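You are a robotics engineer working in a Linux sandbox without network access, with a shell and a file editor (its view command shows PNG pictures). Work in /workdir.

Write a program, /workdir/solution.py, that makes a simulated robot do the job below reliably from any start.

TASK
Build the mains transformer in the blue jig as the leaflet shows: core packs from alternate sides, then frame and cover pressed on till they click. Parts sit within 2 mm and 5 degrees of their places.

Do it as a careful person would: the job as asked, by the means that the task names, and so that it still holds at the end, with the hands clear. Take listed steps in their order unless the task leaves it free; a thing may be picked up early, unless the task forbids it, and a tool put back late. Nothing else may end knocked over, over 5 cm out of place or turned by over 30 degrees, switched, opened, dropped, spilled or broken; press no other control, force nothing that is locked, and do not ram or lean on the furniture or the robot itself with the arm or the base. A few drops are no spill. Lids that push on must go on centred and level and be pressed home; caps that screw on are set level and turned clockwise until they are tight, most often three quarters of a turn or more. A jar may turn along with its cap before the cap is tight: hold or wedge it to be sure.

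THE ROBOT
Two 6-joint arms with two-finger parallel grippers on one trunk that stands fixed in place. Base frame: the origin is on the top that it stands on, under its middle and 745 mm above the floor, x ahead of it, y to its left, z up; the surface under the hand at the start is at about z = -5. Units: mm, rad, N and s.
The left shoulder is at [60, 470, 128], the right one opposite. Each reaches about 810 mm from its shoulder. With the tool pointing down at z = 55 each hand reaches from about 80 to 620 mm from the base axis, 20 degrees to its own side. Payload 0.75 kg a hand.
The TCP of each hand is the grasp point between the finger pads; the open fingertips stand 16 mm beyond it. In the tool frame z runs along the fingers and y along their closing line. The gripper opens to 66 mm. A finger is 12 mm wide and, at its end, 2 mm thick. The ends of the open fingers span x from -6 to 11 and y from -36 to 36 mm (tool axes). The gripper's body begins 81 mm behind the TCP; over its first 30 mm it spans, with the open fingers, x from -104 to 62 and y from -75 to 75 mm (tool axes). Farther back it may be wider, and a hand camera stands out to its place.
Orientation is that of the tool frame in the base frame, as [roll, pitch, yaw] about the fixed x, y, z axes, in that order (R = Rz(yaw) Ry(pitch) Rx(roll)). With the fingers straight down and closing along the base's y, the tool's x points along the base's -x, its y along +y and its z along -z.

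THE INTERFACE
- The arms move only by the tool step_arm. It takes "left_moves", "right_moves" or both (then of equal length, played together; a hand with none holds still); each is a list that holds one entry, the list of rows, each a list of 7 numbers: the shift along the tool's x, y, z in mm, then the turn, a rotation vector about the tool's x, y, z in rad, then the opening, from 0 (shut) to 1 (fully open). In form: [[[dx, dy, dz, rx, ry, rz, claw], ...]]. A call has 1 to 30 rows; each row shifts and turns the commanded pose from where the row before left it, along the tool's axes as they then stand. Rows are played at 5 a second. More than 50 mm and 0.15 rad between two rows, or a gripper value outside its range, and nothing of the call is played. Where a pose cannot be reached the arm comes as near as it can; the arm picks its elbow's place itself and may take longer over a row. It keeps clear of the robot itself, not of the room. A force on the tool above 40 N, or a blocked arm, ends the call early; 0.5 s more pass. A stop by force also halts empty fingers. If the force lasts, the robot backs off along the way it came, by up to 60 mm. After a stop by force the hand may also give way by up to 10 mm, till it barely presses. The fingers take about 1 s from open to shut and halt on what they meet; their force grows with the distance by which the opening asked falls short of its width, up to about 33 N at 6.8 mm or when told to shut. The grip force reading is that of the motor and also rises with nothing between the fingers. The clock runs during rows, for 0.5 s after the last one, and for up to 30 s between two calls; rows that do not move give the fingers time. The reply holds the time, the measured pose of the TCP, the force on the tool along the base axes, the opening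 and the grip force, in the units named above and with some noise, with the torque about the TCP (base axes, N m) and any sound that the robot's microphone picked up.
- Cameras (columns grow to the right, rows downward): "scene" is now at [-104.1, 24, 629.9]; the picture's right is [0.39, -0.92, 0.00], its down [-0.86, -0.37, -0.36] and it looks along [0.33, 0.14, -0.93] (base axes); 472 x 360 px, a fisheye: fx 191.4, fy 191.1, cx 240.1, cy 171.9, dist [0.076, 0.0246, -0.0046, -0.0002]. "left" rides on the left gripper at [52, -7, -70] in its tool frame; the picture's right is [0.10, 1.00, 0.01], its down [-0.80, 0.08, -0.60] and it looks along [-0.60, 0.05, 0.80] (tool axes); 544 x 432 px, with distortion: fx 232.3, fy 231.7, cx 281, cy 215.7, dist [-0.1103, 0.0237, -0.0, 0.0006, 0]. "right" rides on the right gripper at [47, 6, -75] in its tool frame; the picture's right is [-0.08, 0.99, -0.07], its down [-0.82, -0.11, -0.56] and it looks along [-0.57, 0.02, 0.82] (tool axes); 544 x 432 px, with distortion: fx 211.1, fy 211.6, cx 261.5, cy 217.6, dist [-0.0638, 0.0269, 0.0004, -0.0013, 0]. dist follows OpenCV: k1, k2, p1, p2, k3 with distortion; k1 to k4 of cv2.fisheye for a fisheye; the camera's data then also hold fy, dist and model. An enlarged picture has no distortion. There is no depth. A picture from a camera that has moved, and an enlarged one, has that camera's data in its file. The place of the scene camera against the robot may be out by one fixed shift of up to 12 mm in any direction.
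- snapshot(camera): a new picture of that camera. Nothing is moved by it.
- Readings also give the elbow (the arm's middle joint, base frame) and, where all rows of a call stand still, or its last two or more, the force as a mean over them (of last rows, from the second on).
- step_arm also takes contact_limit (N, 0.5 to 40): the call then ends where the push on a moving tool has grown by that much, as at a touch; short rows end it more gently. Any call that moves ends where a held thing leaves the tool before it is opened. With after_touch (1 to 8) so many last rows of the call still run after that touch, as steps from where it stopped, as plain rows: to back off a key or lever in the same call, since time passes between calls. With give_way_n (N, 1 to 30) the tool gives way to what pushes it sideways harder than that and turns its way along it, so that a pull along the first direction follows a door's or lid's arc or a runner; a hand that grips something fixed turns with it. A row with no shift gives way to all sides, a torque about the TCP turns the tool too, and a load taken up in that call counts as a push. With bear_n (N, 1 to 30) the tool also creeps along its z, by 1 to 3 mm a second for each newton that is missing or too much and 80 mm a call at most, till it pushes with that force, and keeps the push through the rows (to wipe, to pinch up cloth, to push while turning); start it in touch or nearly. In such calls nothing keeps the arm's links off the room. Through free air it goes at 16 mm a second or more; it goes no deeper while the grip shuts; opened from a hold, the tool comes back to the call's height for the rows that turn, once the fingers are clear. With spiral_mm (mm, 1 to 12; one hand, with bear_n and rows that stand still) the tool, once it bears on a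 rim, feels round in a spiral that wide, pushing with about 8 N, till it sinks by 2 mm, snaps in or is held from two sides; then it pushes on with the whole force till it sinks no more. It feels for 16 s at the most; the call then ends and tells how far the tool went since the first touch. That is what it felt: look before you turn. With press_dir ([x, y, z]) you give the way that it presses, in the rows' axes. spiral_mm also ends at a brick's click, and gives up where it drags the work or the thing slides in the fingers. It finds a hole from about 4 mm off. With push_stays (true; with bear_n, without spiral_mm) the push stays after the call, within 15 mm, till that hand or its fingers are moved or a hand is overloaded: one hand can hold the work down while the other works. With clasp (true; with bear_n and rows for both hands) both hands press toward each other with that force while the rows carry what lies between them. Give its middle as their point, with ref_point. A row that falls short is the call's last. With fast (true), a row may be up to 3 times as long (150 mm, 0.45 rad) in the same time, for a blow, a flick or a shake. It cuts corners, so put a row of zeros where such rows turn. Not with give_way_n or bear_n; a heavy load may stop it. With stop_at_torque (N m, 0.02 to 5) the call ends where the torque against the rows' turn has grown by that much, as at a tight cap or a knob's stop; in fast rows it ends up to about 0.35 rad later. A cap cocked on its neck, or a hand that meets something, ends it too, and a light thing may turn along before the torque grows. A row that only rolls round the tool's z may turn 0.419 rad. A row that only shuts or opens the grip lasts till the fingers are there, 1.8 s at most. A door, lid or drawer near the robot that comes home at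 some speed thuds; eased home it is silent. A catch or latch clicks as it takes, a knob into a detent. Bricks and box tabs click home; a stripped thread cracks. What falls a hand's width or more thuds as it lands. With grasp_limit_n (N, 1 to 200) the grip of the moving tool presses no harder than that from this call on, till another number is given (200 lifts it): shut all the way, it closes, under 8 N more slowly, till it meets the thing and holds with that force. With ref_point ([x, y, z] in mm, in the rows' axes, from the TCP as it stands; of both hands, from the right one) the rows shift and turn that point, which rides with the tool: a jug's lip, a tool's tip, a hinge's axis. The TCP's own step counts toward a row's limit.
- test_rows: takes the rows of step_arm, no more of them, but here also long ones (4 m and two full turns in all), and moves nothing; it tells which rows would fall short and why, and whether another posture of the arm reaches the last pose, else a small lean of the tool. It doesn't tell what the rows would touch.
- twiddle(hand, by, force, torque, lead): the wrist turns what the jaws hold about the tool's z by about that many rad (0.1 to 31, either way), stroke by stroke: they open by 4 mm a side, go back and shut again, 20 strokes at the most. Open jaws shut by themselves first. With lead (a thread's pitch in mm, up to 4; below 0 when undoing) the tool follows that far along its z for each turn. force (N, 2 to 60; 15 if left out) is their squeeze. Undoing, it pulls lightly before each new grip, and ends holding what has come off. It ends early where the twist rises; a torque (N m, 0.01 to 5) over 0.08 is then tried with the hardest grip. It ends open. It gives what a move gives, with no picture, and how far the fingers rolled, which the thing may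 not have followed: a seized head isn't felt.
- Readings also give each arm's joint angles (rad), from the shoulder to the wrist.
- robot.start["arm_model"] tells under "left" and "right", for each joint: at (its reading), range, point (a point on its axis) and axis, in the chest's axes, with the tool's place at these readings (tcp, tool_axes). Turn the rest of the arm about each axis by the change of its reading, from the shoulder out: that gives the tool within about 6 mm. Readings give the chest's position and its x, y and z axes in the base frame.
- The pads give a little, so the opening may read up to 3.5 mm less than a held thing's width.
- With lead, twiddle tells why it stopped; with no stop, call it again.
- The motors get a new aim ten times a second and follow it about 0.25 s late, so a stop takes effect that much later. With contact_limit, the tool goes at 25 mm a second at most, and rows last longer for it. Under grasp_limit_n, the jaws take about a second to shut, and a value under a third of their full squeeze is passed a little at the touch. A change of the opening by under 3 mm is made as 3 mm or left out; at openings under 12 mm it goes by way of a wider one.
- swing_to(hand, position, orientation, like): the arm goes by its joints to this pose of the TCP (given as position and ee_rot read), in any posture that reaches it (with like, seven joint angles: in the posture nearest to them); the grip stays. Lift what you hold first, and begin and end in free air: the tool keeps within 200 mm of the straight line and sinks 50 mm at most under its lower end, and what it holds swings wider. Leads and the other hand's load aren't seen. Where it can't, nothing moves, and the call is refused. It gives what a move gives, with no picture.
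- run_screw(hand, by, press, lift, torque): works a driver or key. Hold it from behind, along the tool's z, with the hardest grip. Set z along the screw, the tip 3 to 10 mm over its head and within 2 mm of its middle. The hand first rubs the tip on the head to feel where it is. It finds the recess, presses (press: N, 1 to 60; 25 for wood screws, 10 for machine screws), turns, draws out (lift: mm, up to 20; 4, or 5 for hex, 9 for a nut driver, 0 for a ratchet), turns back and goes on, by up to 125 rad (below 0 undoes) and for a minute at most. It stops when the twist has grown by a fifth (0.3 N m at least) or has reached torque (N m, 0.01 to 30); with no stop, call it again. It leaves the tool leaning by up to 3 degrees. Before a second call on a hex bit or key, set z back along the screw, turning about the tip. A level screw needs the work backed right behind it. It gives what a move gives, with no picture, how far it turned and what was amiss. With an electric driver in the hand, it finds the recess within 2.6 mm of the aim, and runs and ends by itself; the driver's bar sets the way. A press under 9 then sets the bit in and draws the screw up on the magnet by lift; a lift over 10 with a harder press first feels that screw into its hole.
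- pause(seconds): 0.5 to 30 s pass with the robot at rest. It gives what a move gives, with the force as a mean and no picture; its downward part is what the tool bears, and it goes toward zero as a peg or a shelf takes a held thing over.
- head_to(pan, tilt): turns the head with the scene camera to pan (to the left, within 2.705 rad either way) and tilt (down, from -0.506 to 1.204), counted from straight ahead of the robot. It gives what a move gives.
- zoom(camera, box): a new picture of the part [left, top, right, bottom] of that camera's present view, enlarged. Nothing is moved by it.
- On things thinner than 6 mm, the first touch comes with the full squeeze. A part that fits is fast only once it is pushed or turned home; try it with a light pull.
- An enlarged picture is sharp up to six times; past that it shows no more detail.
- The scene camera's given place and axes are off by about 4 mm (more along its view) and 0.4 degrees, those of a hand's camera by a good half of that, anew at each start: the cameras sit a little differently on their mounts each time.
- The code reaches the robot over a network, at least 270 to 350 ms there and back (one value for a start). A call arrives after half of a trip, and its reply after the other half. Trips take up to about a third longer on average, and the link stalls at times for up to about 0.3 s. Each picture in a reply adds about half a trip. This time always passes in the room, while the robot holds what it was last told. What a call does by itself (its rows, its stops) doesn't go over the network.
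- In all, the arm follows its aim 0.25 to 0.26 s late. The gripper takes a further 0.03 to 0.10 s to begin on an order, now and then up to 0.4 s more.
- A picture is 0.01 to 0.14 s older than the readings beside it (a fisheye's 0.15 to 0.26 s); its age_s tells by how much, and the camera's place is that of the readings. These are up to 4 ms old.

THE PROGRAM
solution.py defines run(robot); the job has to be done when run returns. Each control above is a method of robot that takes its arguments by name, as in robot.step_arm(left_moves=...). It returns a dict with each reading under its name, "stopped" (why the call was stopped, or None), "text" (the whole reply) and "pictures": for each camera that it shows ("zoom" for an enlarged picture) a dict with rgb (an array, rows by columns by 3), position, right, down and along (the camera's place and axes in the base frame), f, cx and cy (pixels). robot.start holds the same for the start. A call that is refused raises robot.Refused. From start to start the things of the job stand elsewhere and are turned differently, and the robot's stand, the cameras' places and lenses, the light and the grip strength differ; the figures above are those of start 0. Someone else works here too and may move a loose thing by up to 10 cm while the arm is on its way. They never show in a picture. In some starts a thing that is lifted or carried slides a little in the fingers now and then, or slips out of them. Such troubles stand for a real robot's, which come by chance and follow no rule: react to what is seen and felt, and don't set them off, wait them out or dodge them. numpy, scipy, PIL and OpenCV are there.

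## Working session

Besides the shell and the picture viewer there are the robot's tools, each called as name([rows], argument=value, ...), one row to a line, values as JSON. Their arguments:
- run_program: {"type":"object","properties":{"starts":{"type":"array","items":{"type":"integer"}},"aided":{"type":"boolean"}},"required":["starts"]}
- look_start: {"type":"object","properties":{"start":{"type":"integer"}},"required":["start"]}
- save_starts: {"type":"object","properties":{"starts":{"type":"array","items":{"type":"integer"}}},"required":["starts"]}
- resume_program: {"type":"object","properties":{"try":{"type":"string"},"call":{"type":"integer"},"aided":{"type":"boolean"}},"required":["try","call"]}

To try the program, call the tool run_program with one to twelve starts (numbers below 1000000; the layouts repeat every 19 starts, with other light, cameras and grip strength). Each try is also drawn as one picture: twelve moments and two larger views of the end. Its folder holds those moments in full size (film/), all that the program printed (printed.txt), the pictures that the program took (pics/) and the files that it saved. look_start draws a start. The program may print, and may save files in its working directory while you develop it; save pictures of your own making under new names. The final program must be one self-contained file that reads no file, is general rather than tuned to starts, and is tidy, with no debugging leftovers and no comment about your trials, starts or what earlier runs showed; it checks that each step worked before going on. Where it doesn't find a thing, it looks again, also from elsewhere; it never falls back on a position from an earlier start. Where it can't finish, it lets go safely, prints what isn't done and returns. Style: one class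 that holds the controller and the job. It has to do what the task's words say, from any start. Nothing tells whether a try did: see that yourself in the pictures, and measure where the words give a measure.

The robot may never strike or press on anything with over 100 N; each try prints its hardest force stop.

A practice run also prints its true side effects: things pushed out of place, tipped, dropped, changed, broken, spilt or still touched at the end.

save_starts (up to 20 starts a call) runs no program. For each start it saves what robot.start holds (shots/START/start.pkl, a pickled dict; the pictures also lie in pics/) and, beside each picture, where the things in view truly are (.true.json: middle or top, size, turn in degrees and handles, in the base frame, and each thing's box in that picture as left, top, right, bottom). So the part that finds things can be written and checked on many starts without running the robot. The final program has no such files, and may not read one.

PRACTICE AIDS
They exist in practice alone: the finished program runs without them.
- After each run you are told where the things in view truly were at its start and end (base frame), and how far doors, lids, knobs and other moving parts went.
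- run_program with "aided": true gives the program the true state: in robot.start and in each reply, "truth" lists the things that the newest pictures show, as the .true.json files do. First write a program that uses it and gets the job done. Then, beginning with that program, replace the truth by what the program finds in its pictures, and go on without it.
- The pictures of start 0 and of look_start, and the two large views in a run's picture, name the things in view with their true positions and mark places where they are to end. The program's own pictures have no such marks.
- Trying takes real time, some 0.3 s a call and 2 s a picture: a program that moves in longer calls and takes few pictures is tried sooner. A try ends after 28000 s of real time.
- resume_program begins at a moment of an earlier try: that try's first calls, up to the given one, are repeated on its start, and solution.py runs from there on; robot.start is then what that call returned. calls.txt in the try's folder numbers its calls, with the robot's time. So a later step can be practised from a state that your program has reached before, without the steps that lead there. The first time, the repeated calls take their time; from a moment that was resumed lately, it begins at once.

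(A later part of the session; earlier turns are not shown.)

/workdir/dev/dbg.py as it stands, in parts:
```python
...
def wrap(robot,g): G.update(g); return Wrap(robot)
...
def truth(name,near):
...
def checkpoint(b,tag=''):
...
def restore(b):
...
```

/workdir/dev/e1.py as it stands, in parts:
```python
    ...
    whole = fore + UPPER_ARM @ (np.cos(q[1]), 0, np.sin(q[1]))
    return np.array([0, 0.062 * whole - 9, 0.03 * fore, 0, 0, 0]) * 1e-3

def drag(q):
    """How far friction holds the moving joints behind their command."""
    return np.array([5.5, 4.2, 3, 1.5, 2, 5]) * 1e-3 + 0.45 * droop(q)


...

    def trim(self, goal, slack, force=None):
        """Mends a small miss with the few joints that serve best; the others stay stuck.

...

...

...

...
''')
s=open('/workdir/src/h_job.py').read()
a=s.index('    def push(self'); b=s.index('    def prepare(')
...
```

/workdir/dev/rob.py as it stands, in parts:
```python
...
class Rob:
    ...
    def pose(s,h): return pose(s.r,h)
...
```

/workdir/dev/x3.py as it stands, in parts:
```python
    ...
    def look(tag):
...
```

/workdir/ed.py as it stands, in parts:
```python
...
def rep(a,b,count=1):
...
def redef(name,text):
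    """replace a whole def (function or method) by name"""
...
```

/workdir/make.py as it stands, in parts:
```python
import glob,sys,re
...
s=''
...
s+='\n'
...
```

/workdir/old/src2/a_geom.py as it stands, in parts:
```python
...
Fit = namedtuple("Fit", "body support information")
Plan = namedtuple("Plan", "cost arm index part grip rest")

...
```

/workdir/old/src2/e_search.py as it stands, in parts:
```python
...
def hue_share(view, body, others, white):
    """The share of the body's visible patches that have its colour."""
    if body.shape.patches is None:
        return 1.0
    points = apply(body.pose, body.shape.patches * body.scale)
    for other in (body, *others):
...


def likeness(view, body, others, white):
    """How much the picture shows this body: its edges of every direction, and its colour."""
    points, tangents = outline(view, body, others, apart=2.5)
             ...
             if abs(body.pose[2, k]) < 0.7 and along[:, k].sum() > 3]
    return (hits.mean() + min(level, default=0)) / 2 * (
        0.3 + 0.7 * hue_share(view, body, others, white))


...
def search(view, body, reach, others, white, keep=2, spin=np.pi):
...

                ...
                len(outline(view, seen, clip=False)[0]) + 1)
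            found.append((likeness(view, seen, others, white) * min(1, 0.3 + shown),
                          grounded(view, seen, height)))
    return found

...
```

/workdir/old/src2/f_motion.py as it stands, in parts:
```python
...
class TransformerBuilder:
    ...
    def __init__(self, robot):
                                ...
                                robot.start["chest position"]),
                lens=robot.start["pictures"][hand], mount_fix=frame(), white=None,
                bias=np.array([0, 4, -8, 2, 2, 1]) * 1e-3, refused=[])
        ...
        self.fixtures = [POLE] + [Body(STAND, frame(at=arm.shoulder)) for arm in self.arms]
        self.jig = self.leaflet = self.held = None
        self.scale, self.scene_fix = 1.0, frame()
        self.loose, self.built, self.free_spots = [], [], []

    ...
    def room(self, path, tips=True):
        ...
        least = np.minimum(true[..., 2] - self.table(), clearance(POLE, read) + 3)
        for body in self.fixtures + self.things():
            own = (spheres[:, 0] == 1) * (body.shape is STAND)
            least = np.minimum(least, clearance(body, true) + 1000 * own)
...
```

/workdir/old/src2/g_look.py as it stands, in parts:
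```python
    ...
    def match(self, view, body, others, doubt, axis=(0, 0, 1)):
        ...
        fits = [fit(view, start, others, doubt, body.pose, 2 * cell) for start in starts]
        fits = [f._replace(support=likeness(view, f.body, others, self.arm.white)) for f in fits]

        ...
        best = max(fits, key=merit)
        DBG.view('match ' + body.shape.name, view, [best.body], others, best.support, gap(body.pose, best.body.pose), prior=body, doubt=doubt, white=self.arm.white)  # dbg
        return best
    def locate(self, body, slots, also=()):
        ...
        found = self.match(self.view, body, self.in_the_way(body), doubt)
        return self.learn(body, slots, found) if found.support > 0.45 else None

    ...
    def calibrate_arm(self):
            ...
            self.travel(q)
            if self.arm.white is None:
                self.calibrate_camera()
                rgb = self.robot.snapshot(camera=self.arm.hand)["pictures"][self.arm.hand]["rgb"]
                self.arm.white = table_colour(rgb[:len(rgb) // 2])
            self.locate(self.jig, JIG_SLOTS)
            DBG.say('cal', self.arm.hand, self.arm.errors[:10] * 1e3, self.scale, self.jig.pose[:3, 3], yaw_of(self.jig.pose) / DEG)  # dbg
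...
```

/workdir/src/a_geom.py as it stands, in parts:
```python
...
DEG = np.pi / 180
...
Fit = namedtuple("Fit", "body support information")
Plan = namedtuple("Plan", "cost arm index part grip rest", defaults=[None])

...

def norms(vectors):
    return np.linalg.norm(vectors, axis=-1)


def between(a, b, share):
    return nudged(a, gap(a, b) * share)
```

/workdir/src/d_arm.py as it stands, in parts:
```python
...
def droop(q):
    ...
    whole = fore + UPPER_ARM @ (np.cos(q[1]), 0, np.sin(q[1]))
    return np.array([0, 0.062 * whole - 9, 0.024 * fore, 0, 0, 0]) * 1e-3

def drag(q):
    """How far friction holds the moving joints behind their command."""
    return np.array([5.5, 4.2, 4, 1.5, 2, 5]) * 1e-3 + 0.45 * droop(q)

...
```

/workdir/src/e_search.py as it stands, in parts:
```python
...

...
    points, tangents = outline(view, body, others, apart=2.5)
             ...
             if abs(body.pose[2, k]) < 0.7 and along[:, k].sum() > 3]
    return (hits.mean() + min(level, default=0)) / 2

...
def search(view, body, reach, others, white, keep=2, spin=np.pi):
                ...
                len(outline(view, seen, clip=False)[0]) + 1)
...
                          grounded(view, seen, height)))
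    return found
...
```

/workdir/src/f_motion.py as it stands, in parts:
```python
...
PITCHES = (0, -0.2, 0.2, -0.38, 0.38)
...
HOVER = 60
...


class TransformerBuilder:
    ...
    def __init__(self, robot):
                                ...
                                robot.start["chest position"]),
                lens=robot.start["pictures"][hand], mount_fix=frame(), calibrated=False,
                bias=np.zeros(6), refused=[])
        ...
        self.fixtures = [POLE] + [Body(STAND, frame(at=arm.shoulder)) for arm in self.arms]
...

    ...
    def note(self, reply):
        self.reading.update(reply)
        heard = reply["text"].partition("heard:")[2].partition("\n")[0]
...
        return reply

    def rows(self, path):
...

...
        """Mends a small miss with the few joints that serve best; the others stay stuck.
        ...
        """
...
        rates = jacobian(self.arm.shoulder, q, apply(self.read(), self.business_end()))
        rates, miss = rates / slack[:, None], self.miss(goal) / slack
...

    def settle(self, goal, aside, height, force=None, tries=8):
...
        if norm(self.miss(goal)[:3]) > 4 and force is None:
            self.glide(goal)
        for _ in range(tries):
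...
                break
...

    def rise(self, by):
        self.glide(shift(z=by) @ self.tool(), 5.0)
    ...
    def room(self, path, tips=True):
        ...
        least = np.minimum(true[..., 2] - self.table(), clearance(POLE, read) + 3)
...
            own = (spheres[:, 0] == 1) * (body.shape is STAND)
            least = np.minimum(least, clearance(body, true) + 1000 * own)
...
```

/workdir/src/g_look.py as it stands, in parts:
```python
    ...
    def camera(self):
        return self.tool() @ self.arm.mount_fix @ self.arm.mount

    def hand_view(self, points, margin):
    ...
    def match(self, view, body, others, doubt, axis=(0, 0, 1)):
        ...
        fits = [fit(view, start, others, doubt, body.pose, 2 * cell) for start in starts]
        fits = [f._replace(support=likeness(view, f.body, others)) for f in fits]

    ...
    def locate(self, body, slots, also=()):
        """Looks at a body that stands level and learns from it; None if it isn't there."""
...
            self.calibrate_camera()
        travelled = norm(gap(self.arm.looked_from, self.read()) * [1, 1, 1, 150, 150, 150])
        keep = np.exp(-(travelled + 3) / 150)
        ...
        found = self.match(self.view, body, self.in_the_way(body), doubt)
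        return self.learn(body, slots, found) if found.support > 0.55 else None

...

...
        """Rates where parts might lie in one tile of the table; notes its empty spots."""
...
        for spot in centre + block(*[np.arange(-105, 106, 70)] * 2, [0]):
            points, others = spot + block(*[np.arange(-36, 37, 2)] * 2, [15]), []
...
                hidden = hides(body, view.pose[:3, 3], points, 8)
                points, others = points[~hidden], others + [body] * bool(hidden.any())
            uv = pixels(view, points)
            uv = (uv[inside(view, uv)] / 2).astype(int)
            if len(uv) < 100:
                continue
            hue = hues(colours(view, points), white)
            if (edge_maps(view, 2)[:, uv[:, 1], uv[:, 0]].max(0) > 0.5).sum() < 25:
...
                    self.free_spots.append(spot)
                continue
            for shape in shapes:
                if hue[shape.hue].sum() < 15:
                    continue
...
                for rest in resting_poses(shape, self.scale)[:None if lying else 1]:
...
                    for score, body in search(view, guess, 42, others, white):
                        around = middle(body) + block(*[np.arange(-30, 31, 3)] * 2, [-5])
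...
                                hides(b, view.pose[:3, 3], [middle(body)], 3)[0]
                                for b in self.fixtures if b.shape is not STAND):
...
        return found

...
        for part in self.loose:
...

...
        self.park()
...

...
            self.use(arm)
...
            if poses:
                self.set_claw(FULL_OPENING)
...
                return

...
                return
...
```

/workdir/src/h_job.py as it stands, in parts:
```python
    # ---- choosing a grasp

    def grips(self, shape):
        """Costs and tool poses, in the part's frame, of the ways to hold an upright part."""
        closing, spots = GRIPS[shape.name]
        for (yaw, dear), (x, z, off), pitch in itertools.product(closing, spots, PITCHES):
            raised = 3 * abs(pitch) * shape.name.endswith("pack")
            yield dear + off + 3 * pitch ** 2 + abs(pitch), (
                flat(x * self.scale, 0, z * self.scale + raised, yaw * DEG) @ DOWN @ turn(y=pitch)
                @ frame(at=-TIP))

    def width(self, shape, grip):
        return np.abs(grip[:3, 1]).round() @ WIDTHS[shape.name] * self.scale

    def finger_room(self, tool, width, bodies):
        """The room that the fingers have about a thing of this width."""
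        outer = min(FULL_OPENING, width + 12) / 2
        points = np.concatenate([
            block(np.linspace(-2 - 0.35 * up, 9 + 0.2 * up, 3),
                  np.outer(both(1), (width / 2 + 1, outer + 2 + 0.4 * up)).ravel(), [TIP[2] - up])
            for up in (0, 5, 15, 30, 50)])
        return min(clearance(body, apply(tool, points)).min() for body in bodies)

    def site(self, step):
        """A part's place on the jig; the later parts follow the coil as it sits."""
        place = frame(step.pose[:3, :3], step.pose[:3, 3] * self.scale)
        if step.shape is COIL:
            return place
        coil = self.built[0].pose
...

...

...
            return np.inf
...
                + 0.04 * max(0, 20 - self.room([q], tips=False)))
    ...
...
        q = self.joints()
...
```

View /workdir/pics/m.png

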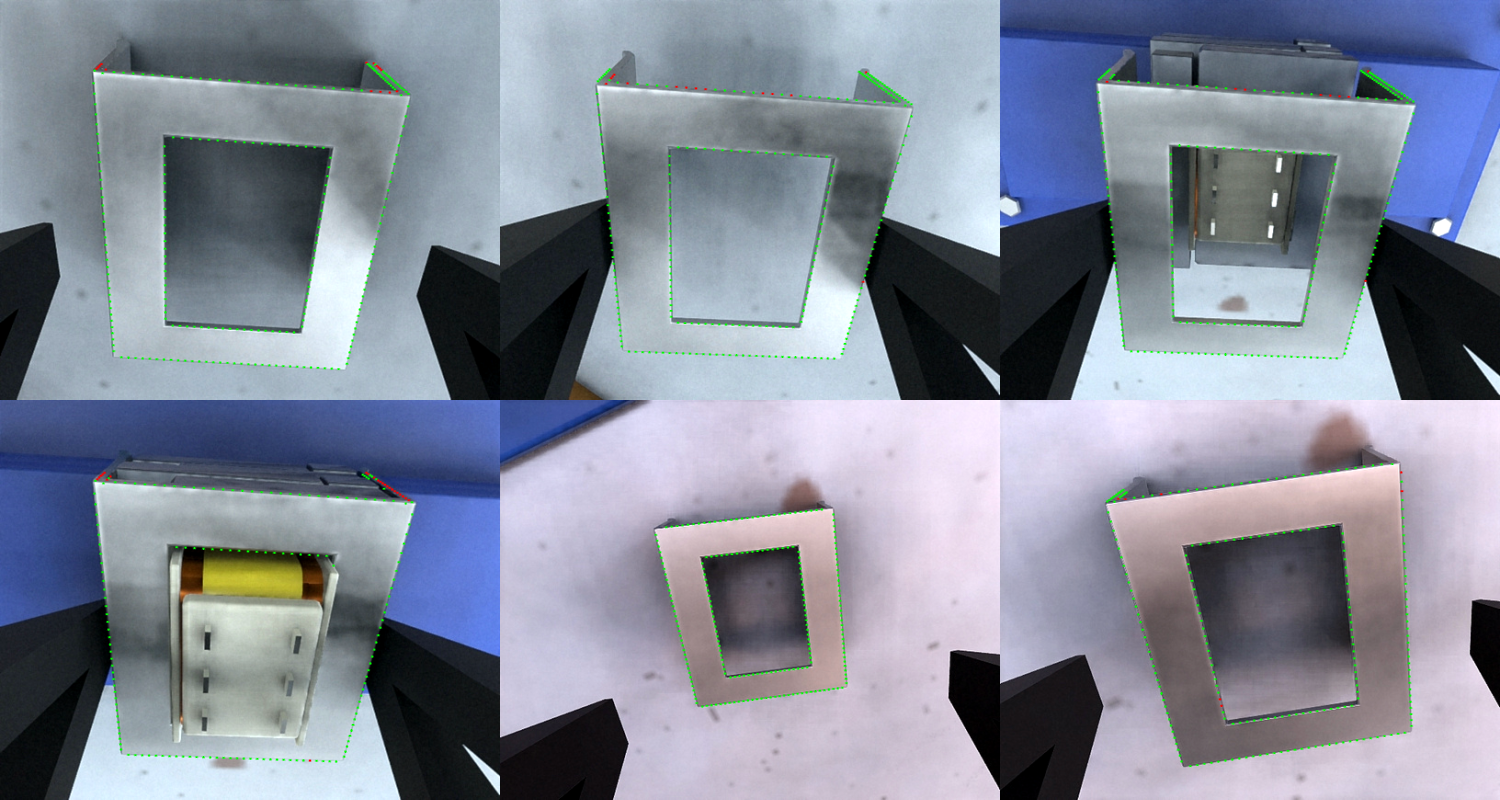

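```bash
cd /workdir && cat > dev/e2.py <<'E'
import sys; sys.path.insert(0,'/workdir')
from ed import *
rep('0.03 * fore, 0, 0, 0])','0.024 * fore, 0, 0, 0])')
rep('[5.5, 4.2, 3, 1.5, 2, 5]','[5.5, 4.2, 4, 1.5, 2, 5]')
rep('''def likeness(view, body, others, white):
    """How much the picture shows this body: its edges of every direction, and its colour."""''','''def likeness(view, body, others):
    """How much the picture shows this body's edges, of every direction."""''')
rep('''    return (hits.mean() + min(level, default=0)) / 2 * (
        0.3 + 0.7 * hue_share(view, body, others, white))''','''    return (hits.mean() + min(level, default=0)) / 2''')
rep('''    if body.shape.patches is None:
        return 1.0
''','')
rep('''            found.append((likeness(view, seen, others, white) * min(1, 0.3 + shown),
''','''            colour = 0.3 + 0.7 * hue_share(view, seen, others, white)
            found.append((likeness(view, seen, others) * colour * min(1, 0.3 + shown),
''')
rep('likeness(view, f.body, others, self.arm.white)','likeness(view, f.body, others)')
rep(', white=self.arm.white)',')')
rep('mount_fix=frame(), white=None,','mount_fix=frame(), calibrated=False,')
rep('''            if self.arm.white is None:
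                self.calibrate_camera()
                rgb = self.robot.snapshot(camera=self.arm.hand)["pictures"][self.arm.hand]["rgb"]
                self.arm.white = table_colour(rgb[:len(rgb) // 2])
''','')
rep('''self.arm.mount_fix
        return best.support > 0.5''','''self.arm.mount_fix
            self.arm.calibrated = True''')
rep('''        travelled = norm(gap(self.arm.looked_from''','''        if not (self.arm.calibrated or self.held):
            self.calibrate_camera()
        travelled = norm(gap(self.arm.looked_from''')
rep('if found.support > 0.45 else None','if found.support > 0.55 else None')
rep('''        self.reading.update(reply)
''','''        self.reading.update(reply)
        heard = reply["text"].partition("heard:")[2].partition("\\n")[0]
        self.clicked |= "snap" in heard or "click" in heard
''')
rep('''self.scale, self.scene_fix = 1.0, frame()''','''self.scale, self.scene_fix, self.clicked = 1.0, frame(), False''')
rep('''self.loose, self.built, self.free_spots = [], [], []''','''self.loose, self.built, self.free_spots, self.phantoms = [], [], [], []''')
rep('"cost arm index part grip rest")','"cost arm index part grip rest", defaults=[None])')
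rep('''



def norms''','''


def norms''')
redef('scan','''
    def scan(self, view, centre, shapes, lying, fingers=()):
        """Rates where parts might lie in one tile of the table; notes its empty spots."""
        white, found = table_colour(view.picture["rgb"]), []
        self.free_spots = [s for s in self.free_spots if np.abs(s - centre).max() > 140]
        for spot in centre + block(*[np.arange(-105, 106, 70)] * 2, [0]):
            points, others = spot + block(*[np.arange(-36, 37, 2)] * 2, [15]), []
            for body in (self.jig, *self.assembly(), *self.fixtures, *fingers):
                hidden = hides(body, view.pose[:3, 3], points, 8)
                points, others = points[~hidden], others + [body] * bool(hidden.any())
            uv = pixels(view, points)
            uv = (uv[inside(view, uv)] / 2).astype(int)
            if len(uv) < 100:
                continue
            hue = hues(colours(view, points), white)
            if (edge_maps(view, 2)[:, uv[:, 1], uv[:, 0]].max(0) > 0.5).sum() < 25:
                if len(uv) > 1300 and hue["grey"].mean() > 0.97:
                    self.free_spots.append(spot)
                continue
            for shape in shapes:
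                if hue[shape.hue].sum() < 15:
                    continue
                raised = shape.name.endswith("pack") and hue["orange"].sum() > 15
                for rest in resting_poses(shape, self.scale)[:None if lying else 1]:
                    guess = Body(shape, frame(at=spot) @ shift(z=REST * raised) @ rest, self.scale)
                    for score, body in search(view, guess, 42, others, white):
                        around = middle(body) + block(*[np.arange(-30, 31, 3)] * 2, [-5])
                        on_rest = raised and hues(colours(view, around), white)["orange"].sum() > 20
                        if score > (0.4 if on_rest else 0.5) and not any(
                                hides(b, view.pose[:3, 3], [middle(body)], 3)[0]
                                for b in self.fixtures if b.shape is not STAND):
                            found.append((score + 0.2 * on_rest, levelled(
                                grounded(view, body, self.table() + REST * on_rest))))
        DBG.view('scan', view, [b for s, b in found], (), max([s for s, b in found], default=0))  # dbg
        return found

    def missing(self):
        """The shapes of the parts that are still needed and whose places are not known."""
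        shapes = [step.shape for step in STEPS[len(self.built):]]
        for part in self.loose:
            del shapes[[shape.name for shape in shapes].index(part.shape.name)]
        return list({shape.name: shape for shape in shapes}.values())

    def adopt(self, found, least):
        """Takes the best of what a scan has found for the missing parts."""
        for score, body in sorted(found, key=lambda item: (item[1].shape is I_PACK, -item[0])):
            refuted = sum(b.shape is body.shape and overlap(body, b, -5) for b in self.phantoms)
            if (score > least + 0.15 * refuted and any(s is body.shape for s in self.missing())
                    and not any(overlap(body, b, -5) for b in self.loose + self.assembly())):
                self.loose.append(body)
                DBG.say('found', body.shape.name, score, body.pose[:3, 3], yaw_of(body.pose) / DEG, up_of(body))  # dbg

    def tiles(self):
        return sorted(block((-170, 110, 390), (-420, -140, 140, 420), [self.table()]),
                      key=lambda centre: np.arctan2(centre[1], centre[0] + 30))
''')
redef('survey','''
    def survey(self, centres, lying, least=0.5):
        """Looks tiles of the table over for the missing parts with the scene camera."""
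        self.park()
        self.adopt([item for centre in centres for item in self.scan(
            self.scene_view(centre, 180), centre, self.missing(), lying)], least)

    def scout(self, centre, least=0.65):
        """Looks one tile of the table over with a hand camera."""
        for arm in sorted(self.arms, key=lambda arm: norm(arm.shoulder - centre)):
            self.use(arm)
            poses = [self.joints_for(pose) for pose in self.viewpoints(centre, (170, 230))
                     if self.can_be_at(pose, 25)]
            if poses:
                self.set_claw(FULL_OPENING)
                self.travel(min(poses, key=lambda q: norm(q - self.joints())))
                view = self.hand_view(centre + block(both(130), both(130), [0]), 10)
                fingers = [Body(fingers_shape(self.opening()), self.tool())]
                self.adopt(self.scan(view, centre, self.missing(), True, fingers), least)
                return

    def look_for(self, shape, last_seen):
        """Looks for a part around where it was last seen, then everywhere, with all cameras."""
        near = np.array([*last_seen[:2], self.table()])
        looks = [(self.survey, [near], False, 0.7), (self.scout, near),
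                 (self.survey, [near], True), (self.survey, self.tiles(), True)]
        looks += [(self.scout, centre) for centre in sorted(
            block(range(-200, 601, 200), range(-500, 501, 200), [self.table()]),
            key=lambda centre: norm(centre - near))]
        for look, *arguments in looks:
            if not any(s is shape for s in self.missing()):
                return
            look(*arguments)
''')
open('/workdir/src/h_job.py','w').write('''
    # ---- choosing a grasp

    def grips(self, shape):
        """Costs and tool poses, in the part's frame, of the ways to hold an upright part."""
        closing, spots = GRIPS[shape.name]
        for (yaw, dear), (x, z, off), pitch in itertools.product(closing, spots, PITCHES):
            raised = 3 * abs(pitch) * shape.name.endswith("pack")
            yield dear + off + 3 * pitch ** 2 + abs(pitch), (
                flat(x * self.scale, 0, z * self.scale + raised, yaw * DEG) @ DOWN @ turn(y=pitch)
                @ frame(at=-TIP))

    def width(self, shape, grip):
        return np.abs(grip[:3, 1]).round() @ WIDTHS[shape.name] * self.scale

    def finger_room(self, tool, width, bodies):
        """The room that the fingers have about a thing of this width."""
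        outer = min(FULL_OPENING, width + 12) / 2
        points = np.concatenate([
            block(np.linspace(-2 - 0.35 * up, 9 + 0.2 * up, 3),
                  np.outer(both(1), (width / 2 + 1, outer + 2 + 0.4 * up)).ravel(), [TIP[2] - up])
            for up in (0, 5, 15, 30, 50)])
        return min(clearance(body, apply(tool, points)).min() for body in bodies)

    def site(self, step):
        """A part's place on the jig; the later parts follow the coil as it sits."""
        place = frame(step.pose[:3, :3], step.pose[:3, 3] * self.scale)
        if step.shape is COIL:
            return place
        coil = self.built[0].pose
        return flat(*apply(coil, (0, 0, 35))[:2], 0, yaw_of(coil)) @ place

    def entry(self, step):
        return self.site(step) @ frame(at=np.multiply(ENTRY[step.shape.name], self.scale))

    def strain(self, *tools):
        """How awkward the first of these tool poses is; infinite if any cannot be taken."""
        if not all(self.can_be_at(tool) for tool in tools):
            return np.inf
        q = self.joints_for(tools[0])
        return (2 * max(0, abs(q[5]) - 2.6) + 2 * max(0, 1.0 - q[2])
                + 0.04 * max(0, 20 - self.room([q], tips=False)))

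    def pick_cost(self, part, grip, index):
        pick = part.pose @ grip
        cost = self.strain(pick, shift(z=HOVER) @ pick)
        if cost == np.inf:
            return cost
        room = self.finger_room(pick, self.width(part.shape, grip),
                                [self.jig, POLE, *self.loose[:index], *self.loose[index + 1:]])
        return cost + 0.4 * max(0, 5 - room) + 3 * (room < 0)

    def each_arm(self):
        """Lets each arm be the working one in turn, for planning; gives the cost of the change."""
        working = self.arm
        for self.arm in self.arms:
            yield 0.2 * (self.arm is not working)
        self.arm = working

    def plans(self, step, parts):
        """The ways to take one of these loose parts straight to its place."""
        plans = []
        place, entry = self.jig.pose @ self.site(step), self.jig.pose @ self.entry(step)
        for change in self.each_arm():
            for cost, grip in self.grips(step.shape):
                cost += change + self.strain(place @ grip, entry @ grip, shift(z=20) @ entry @ grip)
                plans += [Plan(cost + self.pick_cost(twin, grip, index), self.arm, index, twin, grip)
                          for index, part in parts if cost < np.inf and part.pose[2, 2] > 0.9
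                          for twin in [part] + [spun(part, np.pi)] * (part.shape is not E_PACK)]
        return sorted((plan for plan in plans if plan.cost < np.inf), key=lambda plan: plan.cost)

    def clear_spots(self, near):
        """Spots on the table that have been seen empty, the nearest first."""
        return sorted((spot for spot in self.free_spots if all(
            clearance(body, spot + (0, 0, 15)) > 55 for body in self.things() + self.fixtures)),
            key=lambda spot: norm(spot - near))

    def relays(self, step, parts):
        """The ways to set one of these parts down where a hand can take it to its place."""
        plans = []
        for spot in self.clear_spots(0.7 * self.jig.pose[:3, 3] + 0.3 * middle(parts[0][1]))[:10]:
            for yaw in np.arange(0, 360, 45) * DEG:
                rest = Body(step.shape, flat(*spot[:2], self.table(), yaw), self.scale)
                for onward in self.plans(step, [(len(self.loose), rest)])[:1]:
                    for change in self.each_arm():
                        for cost, grip in self.grips(step.shape):
                            cost += change + onward.cost + self.pick_cost(rest, grip, len(self.loose))
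                            plans += [Plan(cost + self.pick_cost(part, grip, index), self.arm, index,
                                           part, grip, rest) for index, part in parts if cost < np.inf]
            if any(plan.cost < 3 for plan in plans):
                break
        return sorted((plan for plan in plans if plan.cost < np.inf), key=lambda plan: plan.cost)

    # ---- taking a part

    def inspect(self, index):
        """Measures a loose part and its neighbours from above; False if it isn't there."""
        self.forget(PART_SLOTS, (7, 7, 4, 0.04))
        near = [k for k, b in enumerate(self.loose)
                if k != index and overlap(b, self.loose[index], 25)]
        part = self.locate(self.loose[index], PART_SLOTS, [self.loose[k] for k in near])
        if part is None:
            return False
        self.loose[index] = part
        for k in near:
            other = self.loose[k]._replace(scale=self.scale)
            found = self.match(self.view, other, self.in_the_way(other), spread(7, 2.5, 0.005, 0.04))
            if found.support > 0.6:
                self.loose[k] = levelled(found.body)
        return True

    def grasp(self, index, grip):
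        """Takes a part that has just been measured from above; False if it has gone."""
        part = self.loose[index]
        width = self.width(part.shape, grip)
        clear = corners(part)[:, 2].max() + 6 - apply(part.pose @ grip, TIP)[2]
        self.set_claw(width + 14)
        self.glide(shift(z=clear + 2) @ part.pose @ grip, 6.0)
        part = self.locate(part, PART_SLOTS)
        if part is None:
            return False
        self.loose[index] = part
        self.settle(shift(z=clear) @ part.pose @ grip, 1.5, 3.0)
        self.glide(part.pose @ grip, 2.5)
        self.settle(part.pose @ grip, 1.0, 0.8)
        relative = inv(self.tool()) @ part.pose
        if norm(self.miss(part.pose @ grip)[:3]) > 3:
            raise RuntimeError(f"the fingers did not get around the {part.shape.name}")
        self.set_claw(0)
        DBG.say('closed', self.opening(), width, self.reading[self.arm.hand + '_grip_force'], self.miss(part.pose @ grip)[:3])  # dbg
        if abs(self.opening() + 1 - width) > 4:
            raise RuntimeError(f"the fingers did not close on the {part.shape.name}")
        self.taken = self.loose.pop(index)
        self.held = placed(part, nudged(inv(grip), gap(inv(grip), relative) * (1, 0, 1, 0, 1, 0)))
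        self.rise(18)
        self.check_held()
        return True

    def holding(self):
        return self.held and abs(self.opening() + 1 - self.width(self.held.shape, inv(self.held.pose))) < 5

    def check_held(self):
        """Measures how the part sits in the fingers."""
        self.held = self.held._replace(scale=self.scale)
        part, tool = self.in_hand(), self.tool()
        if not self.holding():
            raise RuntimeError(f"the {part.shape.name} slipped out of the fingers")
        view, axes, fits = self.hand_view(corners(part), 12), np.eye(7), []
        axes[:6, :6] = np.kron(np.eye(2), tool[:3, :3])
        for slip in (1, 2.5, 6):
            doubt = np.diag(np.square([1.5 * slip, 0.5, 1.5 * slip, 0.01, 0.03 * slip, 0.01, 1e-5]))
            fits.append(self.match(view, part, self.in_the_way(part), axes @ doubt @ axes.T, tool[:3, 1]))
            if fits[-1].support > 0.75:
                break
        found = max(fits, key=lambda found: found.support)
        if found.support < 0.5:
            raise RuntimeError(f"the {part.shape.name} was not seen in the fingers")
        self.held = moved(found.body, inv(tool))

    def fetch(self, step):
        """Tries to get a part for this step into a hand that can put it in its place."""
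        if not any(part.shape is step.shape for part in self.loose):
            self.look_for(step.shape, self.jig.pose[:3, 3])
        parts = [item for item in enumerate(self.loose) if item[1].shape is step.shape]
        if not parts:
            raise LookupError(f"no {step.shape.name} can be found")
        plans = self.plans(step, parts) or self.relays(step, parts)
        if not plans:
            raise LookupError(f"no hand can take the {step.shape.name}")
        cost, arm, index, part, grip, rest = plans[0]
        DBG.say('plan', cost, arm.hand, part.pose[:3, 3], grip[:3, 0], len(plans), rest and rest.pose[:3, 3])  # dbg
        self.loose[index] = part
        self.use(arm)
        self.set_claw(FULL_OPENING)
        self.travel(shift(z=HOVER) @ part.pose @ grip)
        before, there = self.pick_cost(part, grip, index), self.inspect(index)
        if there and self.pick_cost(self.loose[index], grip, index) > before + 1.5:
            return
        if not (there and self.grasp(index, grip)):
            self.phantoms.append(self.loose.pop(index))
            self.rise(50)
            self.look_for(step.shape, middle(part))
        elif rest:
            self.set_down(rest)

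    def release(self):
        """Opens the fingers where the hand stands, without strain in the arm."""
        self.held = None
        self.play([self.joints()])
        self.set_claw(self.opening() + 14)

    def set_down(self, rest):
        """Puts the held part on the table, or back where it lay."""
        self.travel(shift(z=20) @ rest.pose @ inv(self.held.pose))
        self.lower(inv(self.jig.pose) @ shift(z=-12) @ rest.pose, 0)
        self.loose.append(levelled(self.in_hand()))
        self.release()
        self.rise(40)

    # ---- putting a part in its place

    def aim(self, place):
        """The tool pose that brings the held part to a place on the jig."""
        return self.jig.pose @ place @ inv(self.held.pose)

    def off(self, place):
        """How far the held part is from a place on the jig, along the place's axes."""
        return gap(frame(), inv(self.jig.pose @ place) @ self.in_hand().pose)

    def watch(self):
        """Measures the jig and the held part from where the hand is."""
        if self.held:
            self.check_held()
        for _ in range(2):
            if self.locate(self.jig, JIG_SLOTS):
                return
            self.forget(JIG_SLOTS, (5, 5, 3, 0.03), 0.7)
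        raise RuntimeError("the jig was not seen")

    def measure(self, k, doubt=spread(1.0, 0.4, 0.008, 0.03)):
        """Measures where a part sits on the jig; gives how far that is from its place."""
        part = self.assembly()[k]
        found = self.match(self.hand_view(corners(part), 10), part, self.in_the_way(part), doubt)
        if found.support < 0.6:
            return np.full(6, np.inf)
        self.built[k] = moved(found.body, inv(self.jig.pose))
        DBG.say('RESULT', k, part.shape.name, gap(frame(), inv(self.site(STEPS[k])) @ self.built[k].pose) * DBG.U)  # dbg
        return gap(frame(), inv(self.site(STEPS[k])) @ self.built[k].pose)

    def lower(self, place, hardest, close=0.8):
        """Lowers the held part bit by bit, pushing harder (N) where it sticks.

        Tells whether it has come close (mm) to the height of its place.
        """
        force = 0.0
        while force <= hardest:
            height = -self.miss(self.aim(place))[2]
            DBG.say('lower', force, self.off(place) * DBG.U, self.reading[self.arm.hand + '_force'])  # dbg
            if height < close:
                return True
            if force:
                self.trim(self.aim(shift(z=height - 1) @ place), 0.4, 2, (0, 0, -force))
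            else:
                self.glide(self.aim(shift(z=max(height - 5, close - 1.8)) @ place), 2.0)
            sunk = height + self.miss(self.aim(place))[2]
            force = 0.0 if sunk > (1.5 if force else 3) else 1.3 * force + 0.25
        return False

    def slide(self, place):
        """Slides the held pack into the coil, easing it sideways where it catches."""
        ahead, force = (self.jig.pose @ place)[:3, 0], 0.0
        while force <= 3:
            short = -self.off(place)[0]
            DBG.say('slide', force, self.off(place) * DBG.U, self.reading[self.arm.hand + '_force'])  # dbg
            if short < 0.6:
                return True
            if force:
                self.trim(self.aim(place @ shift(min(1 - short, 0))), 0.4, 1,
                          force * ahead - (0, 0, 0.3))
            else:
                self.glide(self.aim(place @ shift(min(8 - short, 0), 0, 0.5)), 2.0)
            gained = short + self.off(place)[0]
            force = 0.0 if gained > (2 if force else 4) else 1.2 * force + 0.2
        return False

    def press(self):
        """Presses down harder and harder until it clicks."""
        q = self.joints()
        for force in np.arange(4, 40, 2.0):
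            if self.clicked or norm(self.reading[self.arm.hand + "_force"]) > 33:
                break
            self.play([q] * 2, (0, 0, -force))
            DBG.say('press', force, self.reading[self.arm.hand + '_force'], gap(forward(self.arm.shoulder, q), self.read()) * DBG.U)  # dbg
        self.play([self.joints()] * 2)

    def insert(self, step):
        """Brings the held part from its entry to its place; tells whether it got there."""
        place = self.site(step)
        if step.shape.name in CLICKING:
            if self.lower(place, 6, 2.5):
                self.press()
            return self.clicked
        if not (self.slide(place) if step.shape is E_PACK else self.lower(place, 3)):
            return False
        self.settle(self.aim(place), 0.7, 1.0, (0, 0, -0.3), 6)
        return True

    def put(self, step):
        """Puts the held part in its place on the jig."""
        self.clicked = False
        self.travel(self.aim(self.entry(step) @ shift(-10 * (step.shape is E_PACK), 0, 14)))
        self.watch()
        self.settle(self.aim(self.entry(step)), 2, 2)
        self.watch()
        self.settle(self.aim(self.entry(step)), 0.5, 1.2)
        self.way_out = self.aim(self.entry(step))
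        if step.shape is E_PACK:
            self.settle(self.aim(self.entry(step) @ shift(z=-2)), 0.5, 0.7, (0, 0, -0.1))
        for _ in range(3):
            if not self.insert(step):
                break
            self.watch()
            DBG.say('seen', self.off(self.site(step)) * DBG.U)  # dbg
            if self.clicked or np.abs(self.off(self.site(step))[:3]).max() < 1.2:
                self.built.append(moved(self.in_hand(), inv(self.jig.pose)))
                self.way_out = None
                self.release()
                self.rise(22)
                return
        raise RuntimeError(f"the {step.shape.name} would not go home")

    def pinch(self, spot):
        """Closes the fingers on the core at a spot of the jig, which squares what they meet."""
        choices = []
        for change in self.each_arm():
            for yaw, pitch in itertools.product((0, np.pi), PITCHES):
                tool = self.jig.pose @ spot @ flat(0, 0, 3 * abs(pitch), yaw) @ DOWN @ turn(y=pitch) @ frame(at=-TIP)
                cost = change + 3 * abs(pitch) + self.strain(tool, shift(z=30) @ tool)
                choices.append((cost, self.arm, tool))
        cost, arm, tool = min(choices, key=lambda choice: choice[0])
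        if cost == np.inf:
            return
        spot = inv(self.jig.pose) @ tool
        self.use(arm)
        self.set_claw(FULL_OPENING)
        self.travel(shift(z=25) @ tool)
        self.watch()
        self.settle(shift(z=12) @ self.jig.pose @ spot, 1.5, 3)
        self.settle(self.jig.pose @ spot, 0.7, 1.2)
        self.set_claw(0)
        DBG.say('pinched', self.opening() / self.scale, self.miss(self.jig.pose @ spot)[:3])  # dbg
        self.release()
        self.rise(25)
        self.watch()

    def square(self):
        """Checks the layer that has just been laid, and squares it where it is out."""
        k = len(self.built) - 1
        for _ in range(3):
            self.measure(0)
            e_off, i_off = self.measure(k - 1), self.measure(k)
            layer = self.site(STEPS[k]) @ shift(z=2.5)
            if min(e_off[0], i_off[0]) < -0.8 or np.inf in (e_off[0], i_off[0]):
                self.pinch(layer @ flat(18 * self.scale, 0, 0, np.pi / 2))
            elif abs(i_off[1]) > 1.0:
                self.pinch(layer @ shift(4.5 * self.scale))
            else:
                return

    def check(self, step):
        """Looks whether the part that has just been put sits as it should."""
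        self.watch()
        if step.shape is I_PACK:
            self.square()
        else:
            self.measure(0)
            self.measure(len(self.built) - 1)
        DBG.truth('', self.jig.pose[:3, 3])  # dbg

    def recover(self):
        """Gets the hand free after a mishap, and looks for a part that it has lost."""
        way_out, self.way_out = self.way_out, None
        if self.holding():
            if way_out is not None:
                self.glide(way_out)
            self.rise(15)
            return
        lost, self.held = self.held and self.in_hand(), None
        self.set_claw(self.opening() + 14)
        self.rise(40)
        if lost:
            self.look_for(lost.shape, middle(lost))

    # ---- the job

    def prepare(self):
        for self.arm in self.arms:
            q = self.joints()
            self.play(self.along([q, np.r_[q[0], PARKED[1:5], q[5]], PARKED], 27))
            self.reset_command()
        self.find_jig()
        self.find_leaflet()
        rough = self.jig.pose[:3, 3]
        for arm in self.arms:
            self.use(arm)
            self.calibrate_arm()
        self.scene_fix = shift(*(self.jig.pose[:2, 3] - rough[:2]))
        self.fixtures[-1] = moved(self.fixtures[-1], frame(at=self.jig.pose[:3, 3] - rough))
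        self.survey(self.tiles(), False)
        self.overview(0.0)  # dbg

    def build(self):
        if DBG.restore(self): self.prepare = lambda: None  # dbg
        self.prepare()
        while len(self.built) < len(STEPS):
            done, step = len(self.built), STEPS[len(self.built)]
            for _ in range(8):
                try:
                    DBG.checkpoint(self, step.shape.name)  # dbg
                    if not self.held:
                        self.fetch(step)
                    if self.held:
                        DBG.checkpoint(self, 'held')  # dbg
                        self.put(step)
                        self.check(step)
                except RuntimeError as mishap:
                    print(f"step {done + 1}: {mishap}")
                    DBG.say('MISHAP', mishap); DBG.checkpoint(self, 'mishap')  # dbg
                    self.recover()
                if len(self.built) > done:
                    break
            else:
                raise LookupError(f"the {step.shape.name} could not be put in")
        self.park()


def run(robot):
    robot = DBG.wrap(robot, globals())  # dbg
    TransformerBuilder(robot).build()
'''.lstrip('\n'))
rep('''    def trim(self, goal, slack, force=None):''','''    def trim(self, goal, aside, height, force=None):''')
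rep('''        q = self.joints()
        rates = jacobian(self.arm.shoulder, q, apply(self.read(), self''','''        q, slack = self.joints(), np.array([aside, aside, height, *TURN_SLACK])
        rates = jacobian(self.arm.shoulder, q, apply(self.read(), self''')
redef('settle','''
    def settle(self, goal, aside, height, force=None, tries=8):
        """Trims until the business end is within a slack (mm) of where the goal has it."""
        if norm(self.miss(goal)[:3]) > 4 and force is None:
            self.glide(goal)
        for _ in range(tries):
            miss = np.abs(self.miss(goal))
            if norm(miss[:2]) < aside and (miss[2:] < (height, *TURN_SLACK)).all():
                break
            self.trim(goal, aside, height, force)
        DBG.say('settle', _, self.miss(goal) * DBG.U, force)  # dbg
''')
rep('HOVER = 60\n','''CLICKING = ("frame", "cover")
HOVER = 60
TURN_SLACK = (0.015, 0.015, 0.012)
''')
rep('self.jig = self.leaflet = self.held = None','self.jig = self.held = self.taken = self.way_out = None')
rep('''        for body in self.fixtures + self.things():
            own''','''        for body in self.fixtures + (self.things() if tips else [self.jig, *self.loose]):
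            own''')
E
python dev/e2.py && python make.py && cat > lg.py <<'E'
"""lg.py run start [from to] [regex]"""
import sys,re,glob
f=glob.glob(f'/workdir/runs/{int(sys.argv[1]):03d}_start{sys.argv[2]}/log.txt')[0]
a,b=(int(sys.argv[3]),int(sys.argv[4])) if len(sys.argv)>4 else (0,99999)
pat=sys.argv[5] if len(sys.argv)>5 else sys.argv[3] if len(sys.argv)==4 else '.'
for l in open(f):
    m=re.match(r'\[(\d+)\]',l)
    if m and a<=int(m[1])<=b and re.search(pat,l): print(re.sub(r'(\.\d)\d+(?=[^\[]*\])',r'\1',re.sub(' +',' ',l.strip()))[:330])
E
```

```text
1751 lines
```

run_program(starts=[0,1,5,6], aided=true)

```text
start 0: the program crashed; ended at 1204 s after 586 calls; force stops 0; side effects: the hand isn't clear of ei coil; picture: runs/029_start0/film.png
truly, at the start (base frame, mm): mains coil middle [338.0, 232.0, 23.0], turned 157.0 degrees; e-shaped core pack middle [-100.0, -210.0, 13.0], turned 28.0 degrees; straight core pack middle [241.0, 66.0, 13.0], turned 152.0 degrees; e-shaped core pack middle [-21.0, -169.0, 13.0], turned 28.0 degrees; straight core pack middle [306.0, 115.0, 13.0], turned 123.0 degrees; e-shaped core pack middle [-143.0, -128.0, 13.0], turned 28.0 degrees; straight core pack middle [200.0, 116.0, 13.0], turned 123.0 degrees; e-shaped core pack middle [-75.0, -79.0, 13.0], turned -104.0 degrees; straight core pack middle [282.0, 155.0, 13.0], turned -83.0 degrees; clamp frame middle [124.0, -189.0, 13.0], turned 32.0 degrees; terminal cover middle [243.0, 409.0, 3.0], turned 55.0 degrees; short pack rest middle [253.0, 115.0, 2.0], turned 33.0 degrees
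truly, at the end (base frame, mm): mains coil middle [109.0, -25.0, 45.0], turned 45.0 degrees; e-shaped core pack middle [106.0, -28.0, 45.0], turned 45.0 degrees; straight core pack middle [121.0, -11.0, 29.0], turned 45.0 degrees; e-shaped core pack middle [112.0, -21.0, 37.0], turned -135.0 degrees; straight core pack middle [97.0, -37.0, 37.0], turned -135.0 degrees; e-shaped core pack middle [112.0, -22.0, 53.0], turned -135.0 degrees; straight core pack middle [200.0, 116.0, 13.0], turned 123.0 degrees; e-shaped core pack middle [105.0, -28.0, 29.0], turned 45.0 degrees; straight core pack middle [122.0, -11.0, 45.0], turned -135.0 degrees; clamp frame middle [124.0, -189.0, 13.0], turned 32.0 degrees; terminal cover middle [243.0, 409.0, 3.0], turned 55.0 degrees; short pack rest middle [253.0, 115.0, 2.0], turned 33.0 degrees; long pack rest middle [-84.0, -149.0, 2.0], turned 28.0 degrees; leaflet middle [-189.0, 127.0, 134.0], turned 40.0 degrees
step 1: the coil would not go home
step 1: the coil would not go home
step 1: the coil would not go home
step 3: the I pack would not go home
Traceback (most recent call last):
  File "solution.py", line 1751, in run
    TransformerBuilder(robot).build()
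    ~~~~~~~~~~~~~~~~~~~~~~~~~~~~~~~^^
  File "solution.py", line 1733, in build
    self.fetch(step)
    ~~~~~~~~~~^^^^^^
  File "solution.py", line 1501, in fetch
    raise LookupError(f"no hand can take the {step.shape.name}")
LookupError: no hand can take the I pack

start 1: the program crashed; ended at 219 s after 103 calls; force stops 0; side effects: the hand isn't clear of ei coil; picture: runs/029_start1/film.png
truly, at the start (base frame, mm): mains coil middle [265.0, 99.0, 29.0], turned 98.0 degrees; e-shaped core pack middle [96.0, 307.0, 18.0], turned -179.0 degrees; straight core pack middle [64.0, -188.0, 17.0], turned 55.0 degrees; e-shaped core pack middle [20.0, 302.0, 18.0], turned 3.0 degrees; straight core pack middle [138.0, -239.0, 17.0], turned 55.0 degrees; e-shaped core pack middle [92.0, 222.0, 18.0], turned -141.0 degrees; straight core pack middle [88.0, -146.0, 17.0], turned -80.0 degrees; e-shaped core pack middle [11.0, 215.0, 18.0], turned -50.0 degrees; straight core pack middle [162.0, -199.0, 17.0], turned -51.0 degrees; clamp frame middle [176.0, 298.0, 19.0], turned 99.0 degrees; terminal cover middle [231.0, -1.0, 8.0], turned -41.0 degrees; short pack rest middle [118.0, -189.0, 6.0], turned -35.0 degrees; long pack rest middle [55.0, 261.0, 7.0], turned -179.0 degrees
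truly, at the end (base frame, mm): mains coil middle [101.0, 45.0, 52.0], turned -88.0 degrees; e-shaped core pack middle [96.0, 307.0, 18.0], turned -179.0 degrees; straight core pack middle [64.0, -188.0, 17.0], turned 55.0 degrees; e-shaped core pack middle [20.0, 302.0, 18.0], turned 3.0 degrees; straight core pack middle [138.0, -239.0, 17.0], turned 55.0 degrees; e-shaped core pack middle [92.0, 222.0, 18.0], turned -141.0 degrees; straight core pack middle [88.0, -146.0, 17.0], turned -80.0 degrees; e-shaped core pack middle [11.0, 215.0, 18.0], turned -50.0 degrees; straight core pack middle [162.0, -199.0, 17.0], turned -51.0 degrees; clamp frame middle [176.0, 298.0, 19.0], turned 99.0 degrees; long pack rest middle [55.0, 261.0, 7.0], turned -179.0 degrees; short pack rest middle [118.0, -189.0, 6.0], turned -35.0 degrees; leaflet middle [-247.0, 15.0, 140.0], turned 93.0 degrees
Traceback (most recent call last):
  File "solution.py", line 1751, in run
    TransformerBuilder(robot).build()
    ~~~~~~~~~~~~~~~~~~~~~~~~~~~~~~~^^
  File "solution.py", line 1733, in build
    self.fetch(step)
    ~~~~~~~~~~^^^^^^
  File "solution.py", line 1501, in fetch
    raise LookupError(f"no hand can take the {step.shape.name}")
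LookupError: no hand can take the E pack

start 5: the program crashed; ended at 169 s after 82 calls; force stops 0; side effects: none; picture: runs/029_start5/film.png
truly, at the start (base frame, mm): mains coil middle [448.0, 331.0, 19.0], turned 3.0 degrees; e-shaped core pack middle [72.0, -297.0, 9.0], turned -71.0 degrees; straight core pack middle [248.0, 176.0, 9.0], turned 175.0 degrees; e-shaped core pack middle [151.0, -282.0, 9.0], turned 109.0 degrees; straight core pack middle [246.0, 254.0, 9.0], turned -105.0 degrees; e-shaped core pack middle [43.0, -235.0, 9.0], turned 22.0 degrees; straight core pack middle [192.0, 181.0, 9.0], turned 82.0 degrees; e-shaped core pack middle [126.0, -202.0, 9.0], turned 22.0 degrees; straight core pack middle [199.0, 265.0, 9.0], turned 175.0 degrees; clamp frame middle [221.0, -79.0, 9.0], turned -140.0 degrees; terminal cover middle [116.0, 130.0, -1.0], turned -104.0 degrees; short pack rest middle [223.0, 220.0, -2.0], turned 85.0 degrees; long pack rest middle [100.0, -262.0, -2.0], turned 22.0 degrees
truly, at the end (base frame, mm): mains coil middle [375.0, 310.0, 4.0], turned -163.0 degrees; e-shaped core pack middle [72.0, -297.0, 9.0], turned -71.0 degrees; straight core pack middle [248.0, 176.0, 9.0], turned 175.0 degrees; e-shaped core pack middle [151.0, -282.0, 9.0], turned 109.0 degrees; straight core pack middle [246.0, 254.0, 9.0], turned -105.0 degrees; e-shaped core pack middle [43.0, -235.0, 9.0], turned 22.0 degrees; straight core pack middle [192.0, 181.0, 9.0], turned 82.0 degrees; e-shaped core pack middle [126.0, -202.0, 9.0], turned 22.0 degrees; straight core pack middle [199.0, 265.0, 9.0], turned 175.0 degrees; clamp frame middle [221.0, -79.0, 9.0], turned -140.0 degrees; terminal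 cover middle [116.0, 130.0, -1.0], turned -104.0 degrees; short pack rest middle [223.0, 220.0, -2.0], turned 85.0 degrees; long pack rest middle [100.0, -262.0, -2.0], turned 22.0 degrees
step 1: stopped in row 7 (left hand): the held thing left the tool; the commanded pose is now the measured one
Traceback (most recent call last):
  File "solution.py", line 1751, in run
    TransformerBuilder(robot).build()
    ~~~~~~~~~~~~~~~~~~~~~~~~~~~~~~~^^
  File "solution.py", line 1733, in build
    self.fetch(step)
    ~~~~~~~~~~^^^^^^
  File "solution.py", line 1501, in fetch
    raise LookupError(f"no hand can take the {step.shape.name}")
LookupError: no hand can take the coil

start 6: the program crashed; ended at 906 s after 454 calls; force stops 0; side effects: ei i0 is still touched; picture: runs/029_start6/film.png
truly, at the start (base frame, mm): mains coil middle [128.0, 197.0, 29.0], turned -57.0 degrees; e-shaped core pack middle [354.0, 418.0, 16.0], turned -136.0 degrees; straight core pack middle [109.0, 21.0, 17.0], turned -20.0 degrees; e-shaped core pack middle [290.0, 365.0, 16.0], turned 57.0 degrees; straight core pack middle [80.0, -59.0, 17.0], turned -20.0 degrees; e-shaped core pack middle [417.0, 353.0, 16.0], turned -136.0 degrees; straight core pack middle [163.0, 2.0, 17.0], turned -20.0 degrees; e-shaped core pack middle [355.0, 293.0, 16.0], turned -136.0 degrees; straight core pack middle [133.0, -78.0, 17.0], turned -20.0 degrees; clamp frame middle [-48.0, 150.0, 18.0], turned 2.0 degrees; terminal cover middle [289.0, -110.0, 7.0], turned -115.0 degrees; leaflet middle [442.0, 133.0, 136.0], turned -126.0 degrees; long pack rest middle [356.0, 357.0, 6.0], turned -136.0 degrees; short pack rest middle [121.0, -28.0, 6.0], turned -110.0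 degrees
truly, at the end (base frame, mm): mains coil middle [232.0, 179.0, 52.0], turned 57.0 degrees; e-shaped core pack middle [234.0, 183.0, 36.0], turned -124.0 degrees; straight core pack middle [229.0, 164.0, 122.0], turned -121.0 degrees; e-shaped core pack middle [290.0, 365.0, 16.0], turned 57.0 degrees; straight core pack middle [80.0, -59.0, 17.0], turned -20.0 degrees; e-shaped core pack middle [228.0, 174.0, 44.0], turned 57.0 degrees; e-shaped core pack middle [355.0, 293.0, 16.0], turned -136.0 degrees; straight core pack middle [133.0, -78.0, 17.0], turned -20.0 degrees; clamp frame middle [-48.0, 150.0, 18.0], turned 2.0 degrees; terminal cover middle [289.0, -110.0, 7.0], turned -115.0 degrees; leaflet middle [442.0, 133.0, 136.0], turned -126.0 degrees; short pack rest middle [121.0, -28.0, 6.0], turned -110.0 degrees; long pack rest middle [356.0, 357.0, 6.0], turned -136.0 degrees
step 5: stopped in row 5 (left hand): the held thing left the tool; the commanded pose is now the measured one
step 5: the I pack would not go home
step 5: the I pack would not go home
step 5: the I pack would not go home
step 5: the I pack would not go home
step 5: the I pack would not go home
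step 5: the I pack would not go home
step 5: the I pack would not go home
Traceback (most recent call last):
  File "solution.py", line 1751, in run
    TransformerBuilder(robot).build()
    ~~~~~~~~~~~~~~~~~~~~~~~~~~~~~~~^^
  File "solution.py", line 1745, in build
    raise LookupError(f"the {step.shape.name} could not be put in")
LookupError: the I pack could not be put in
```

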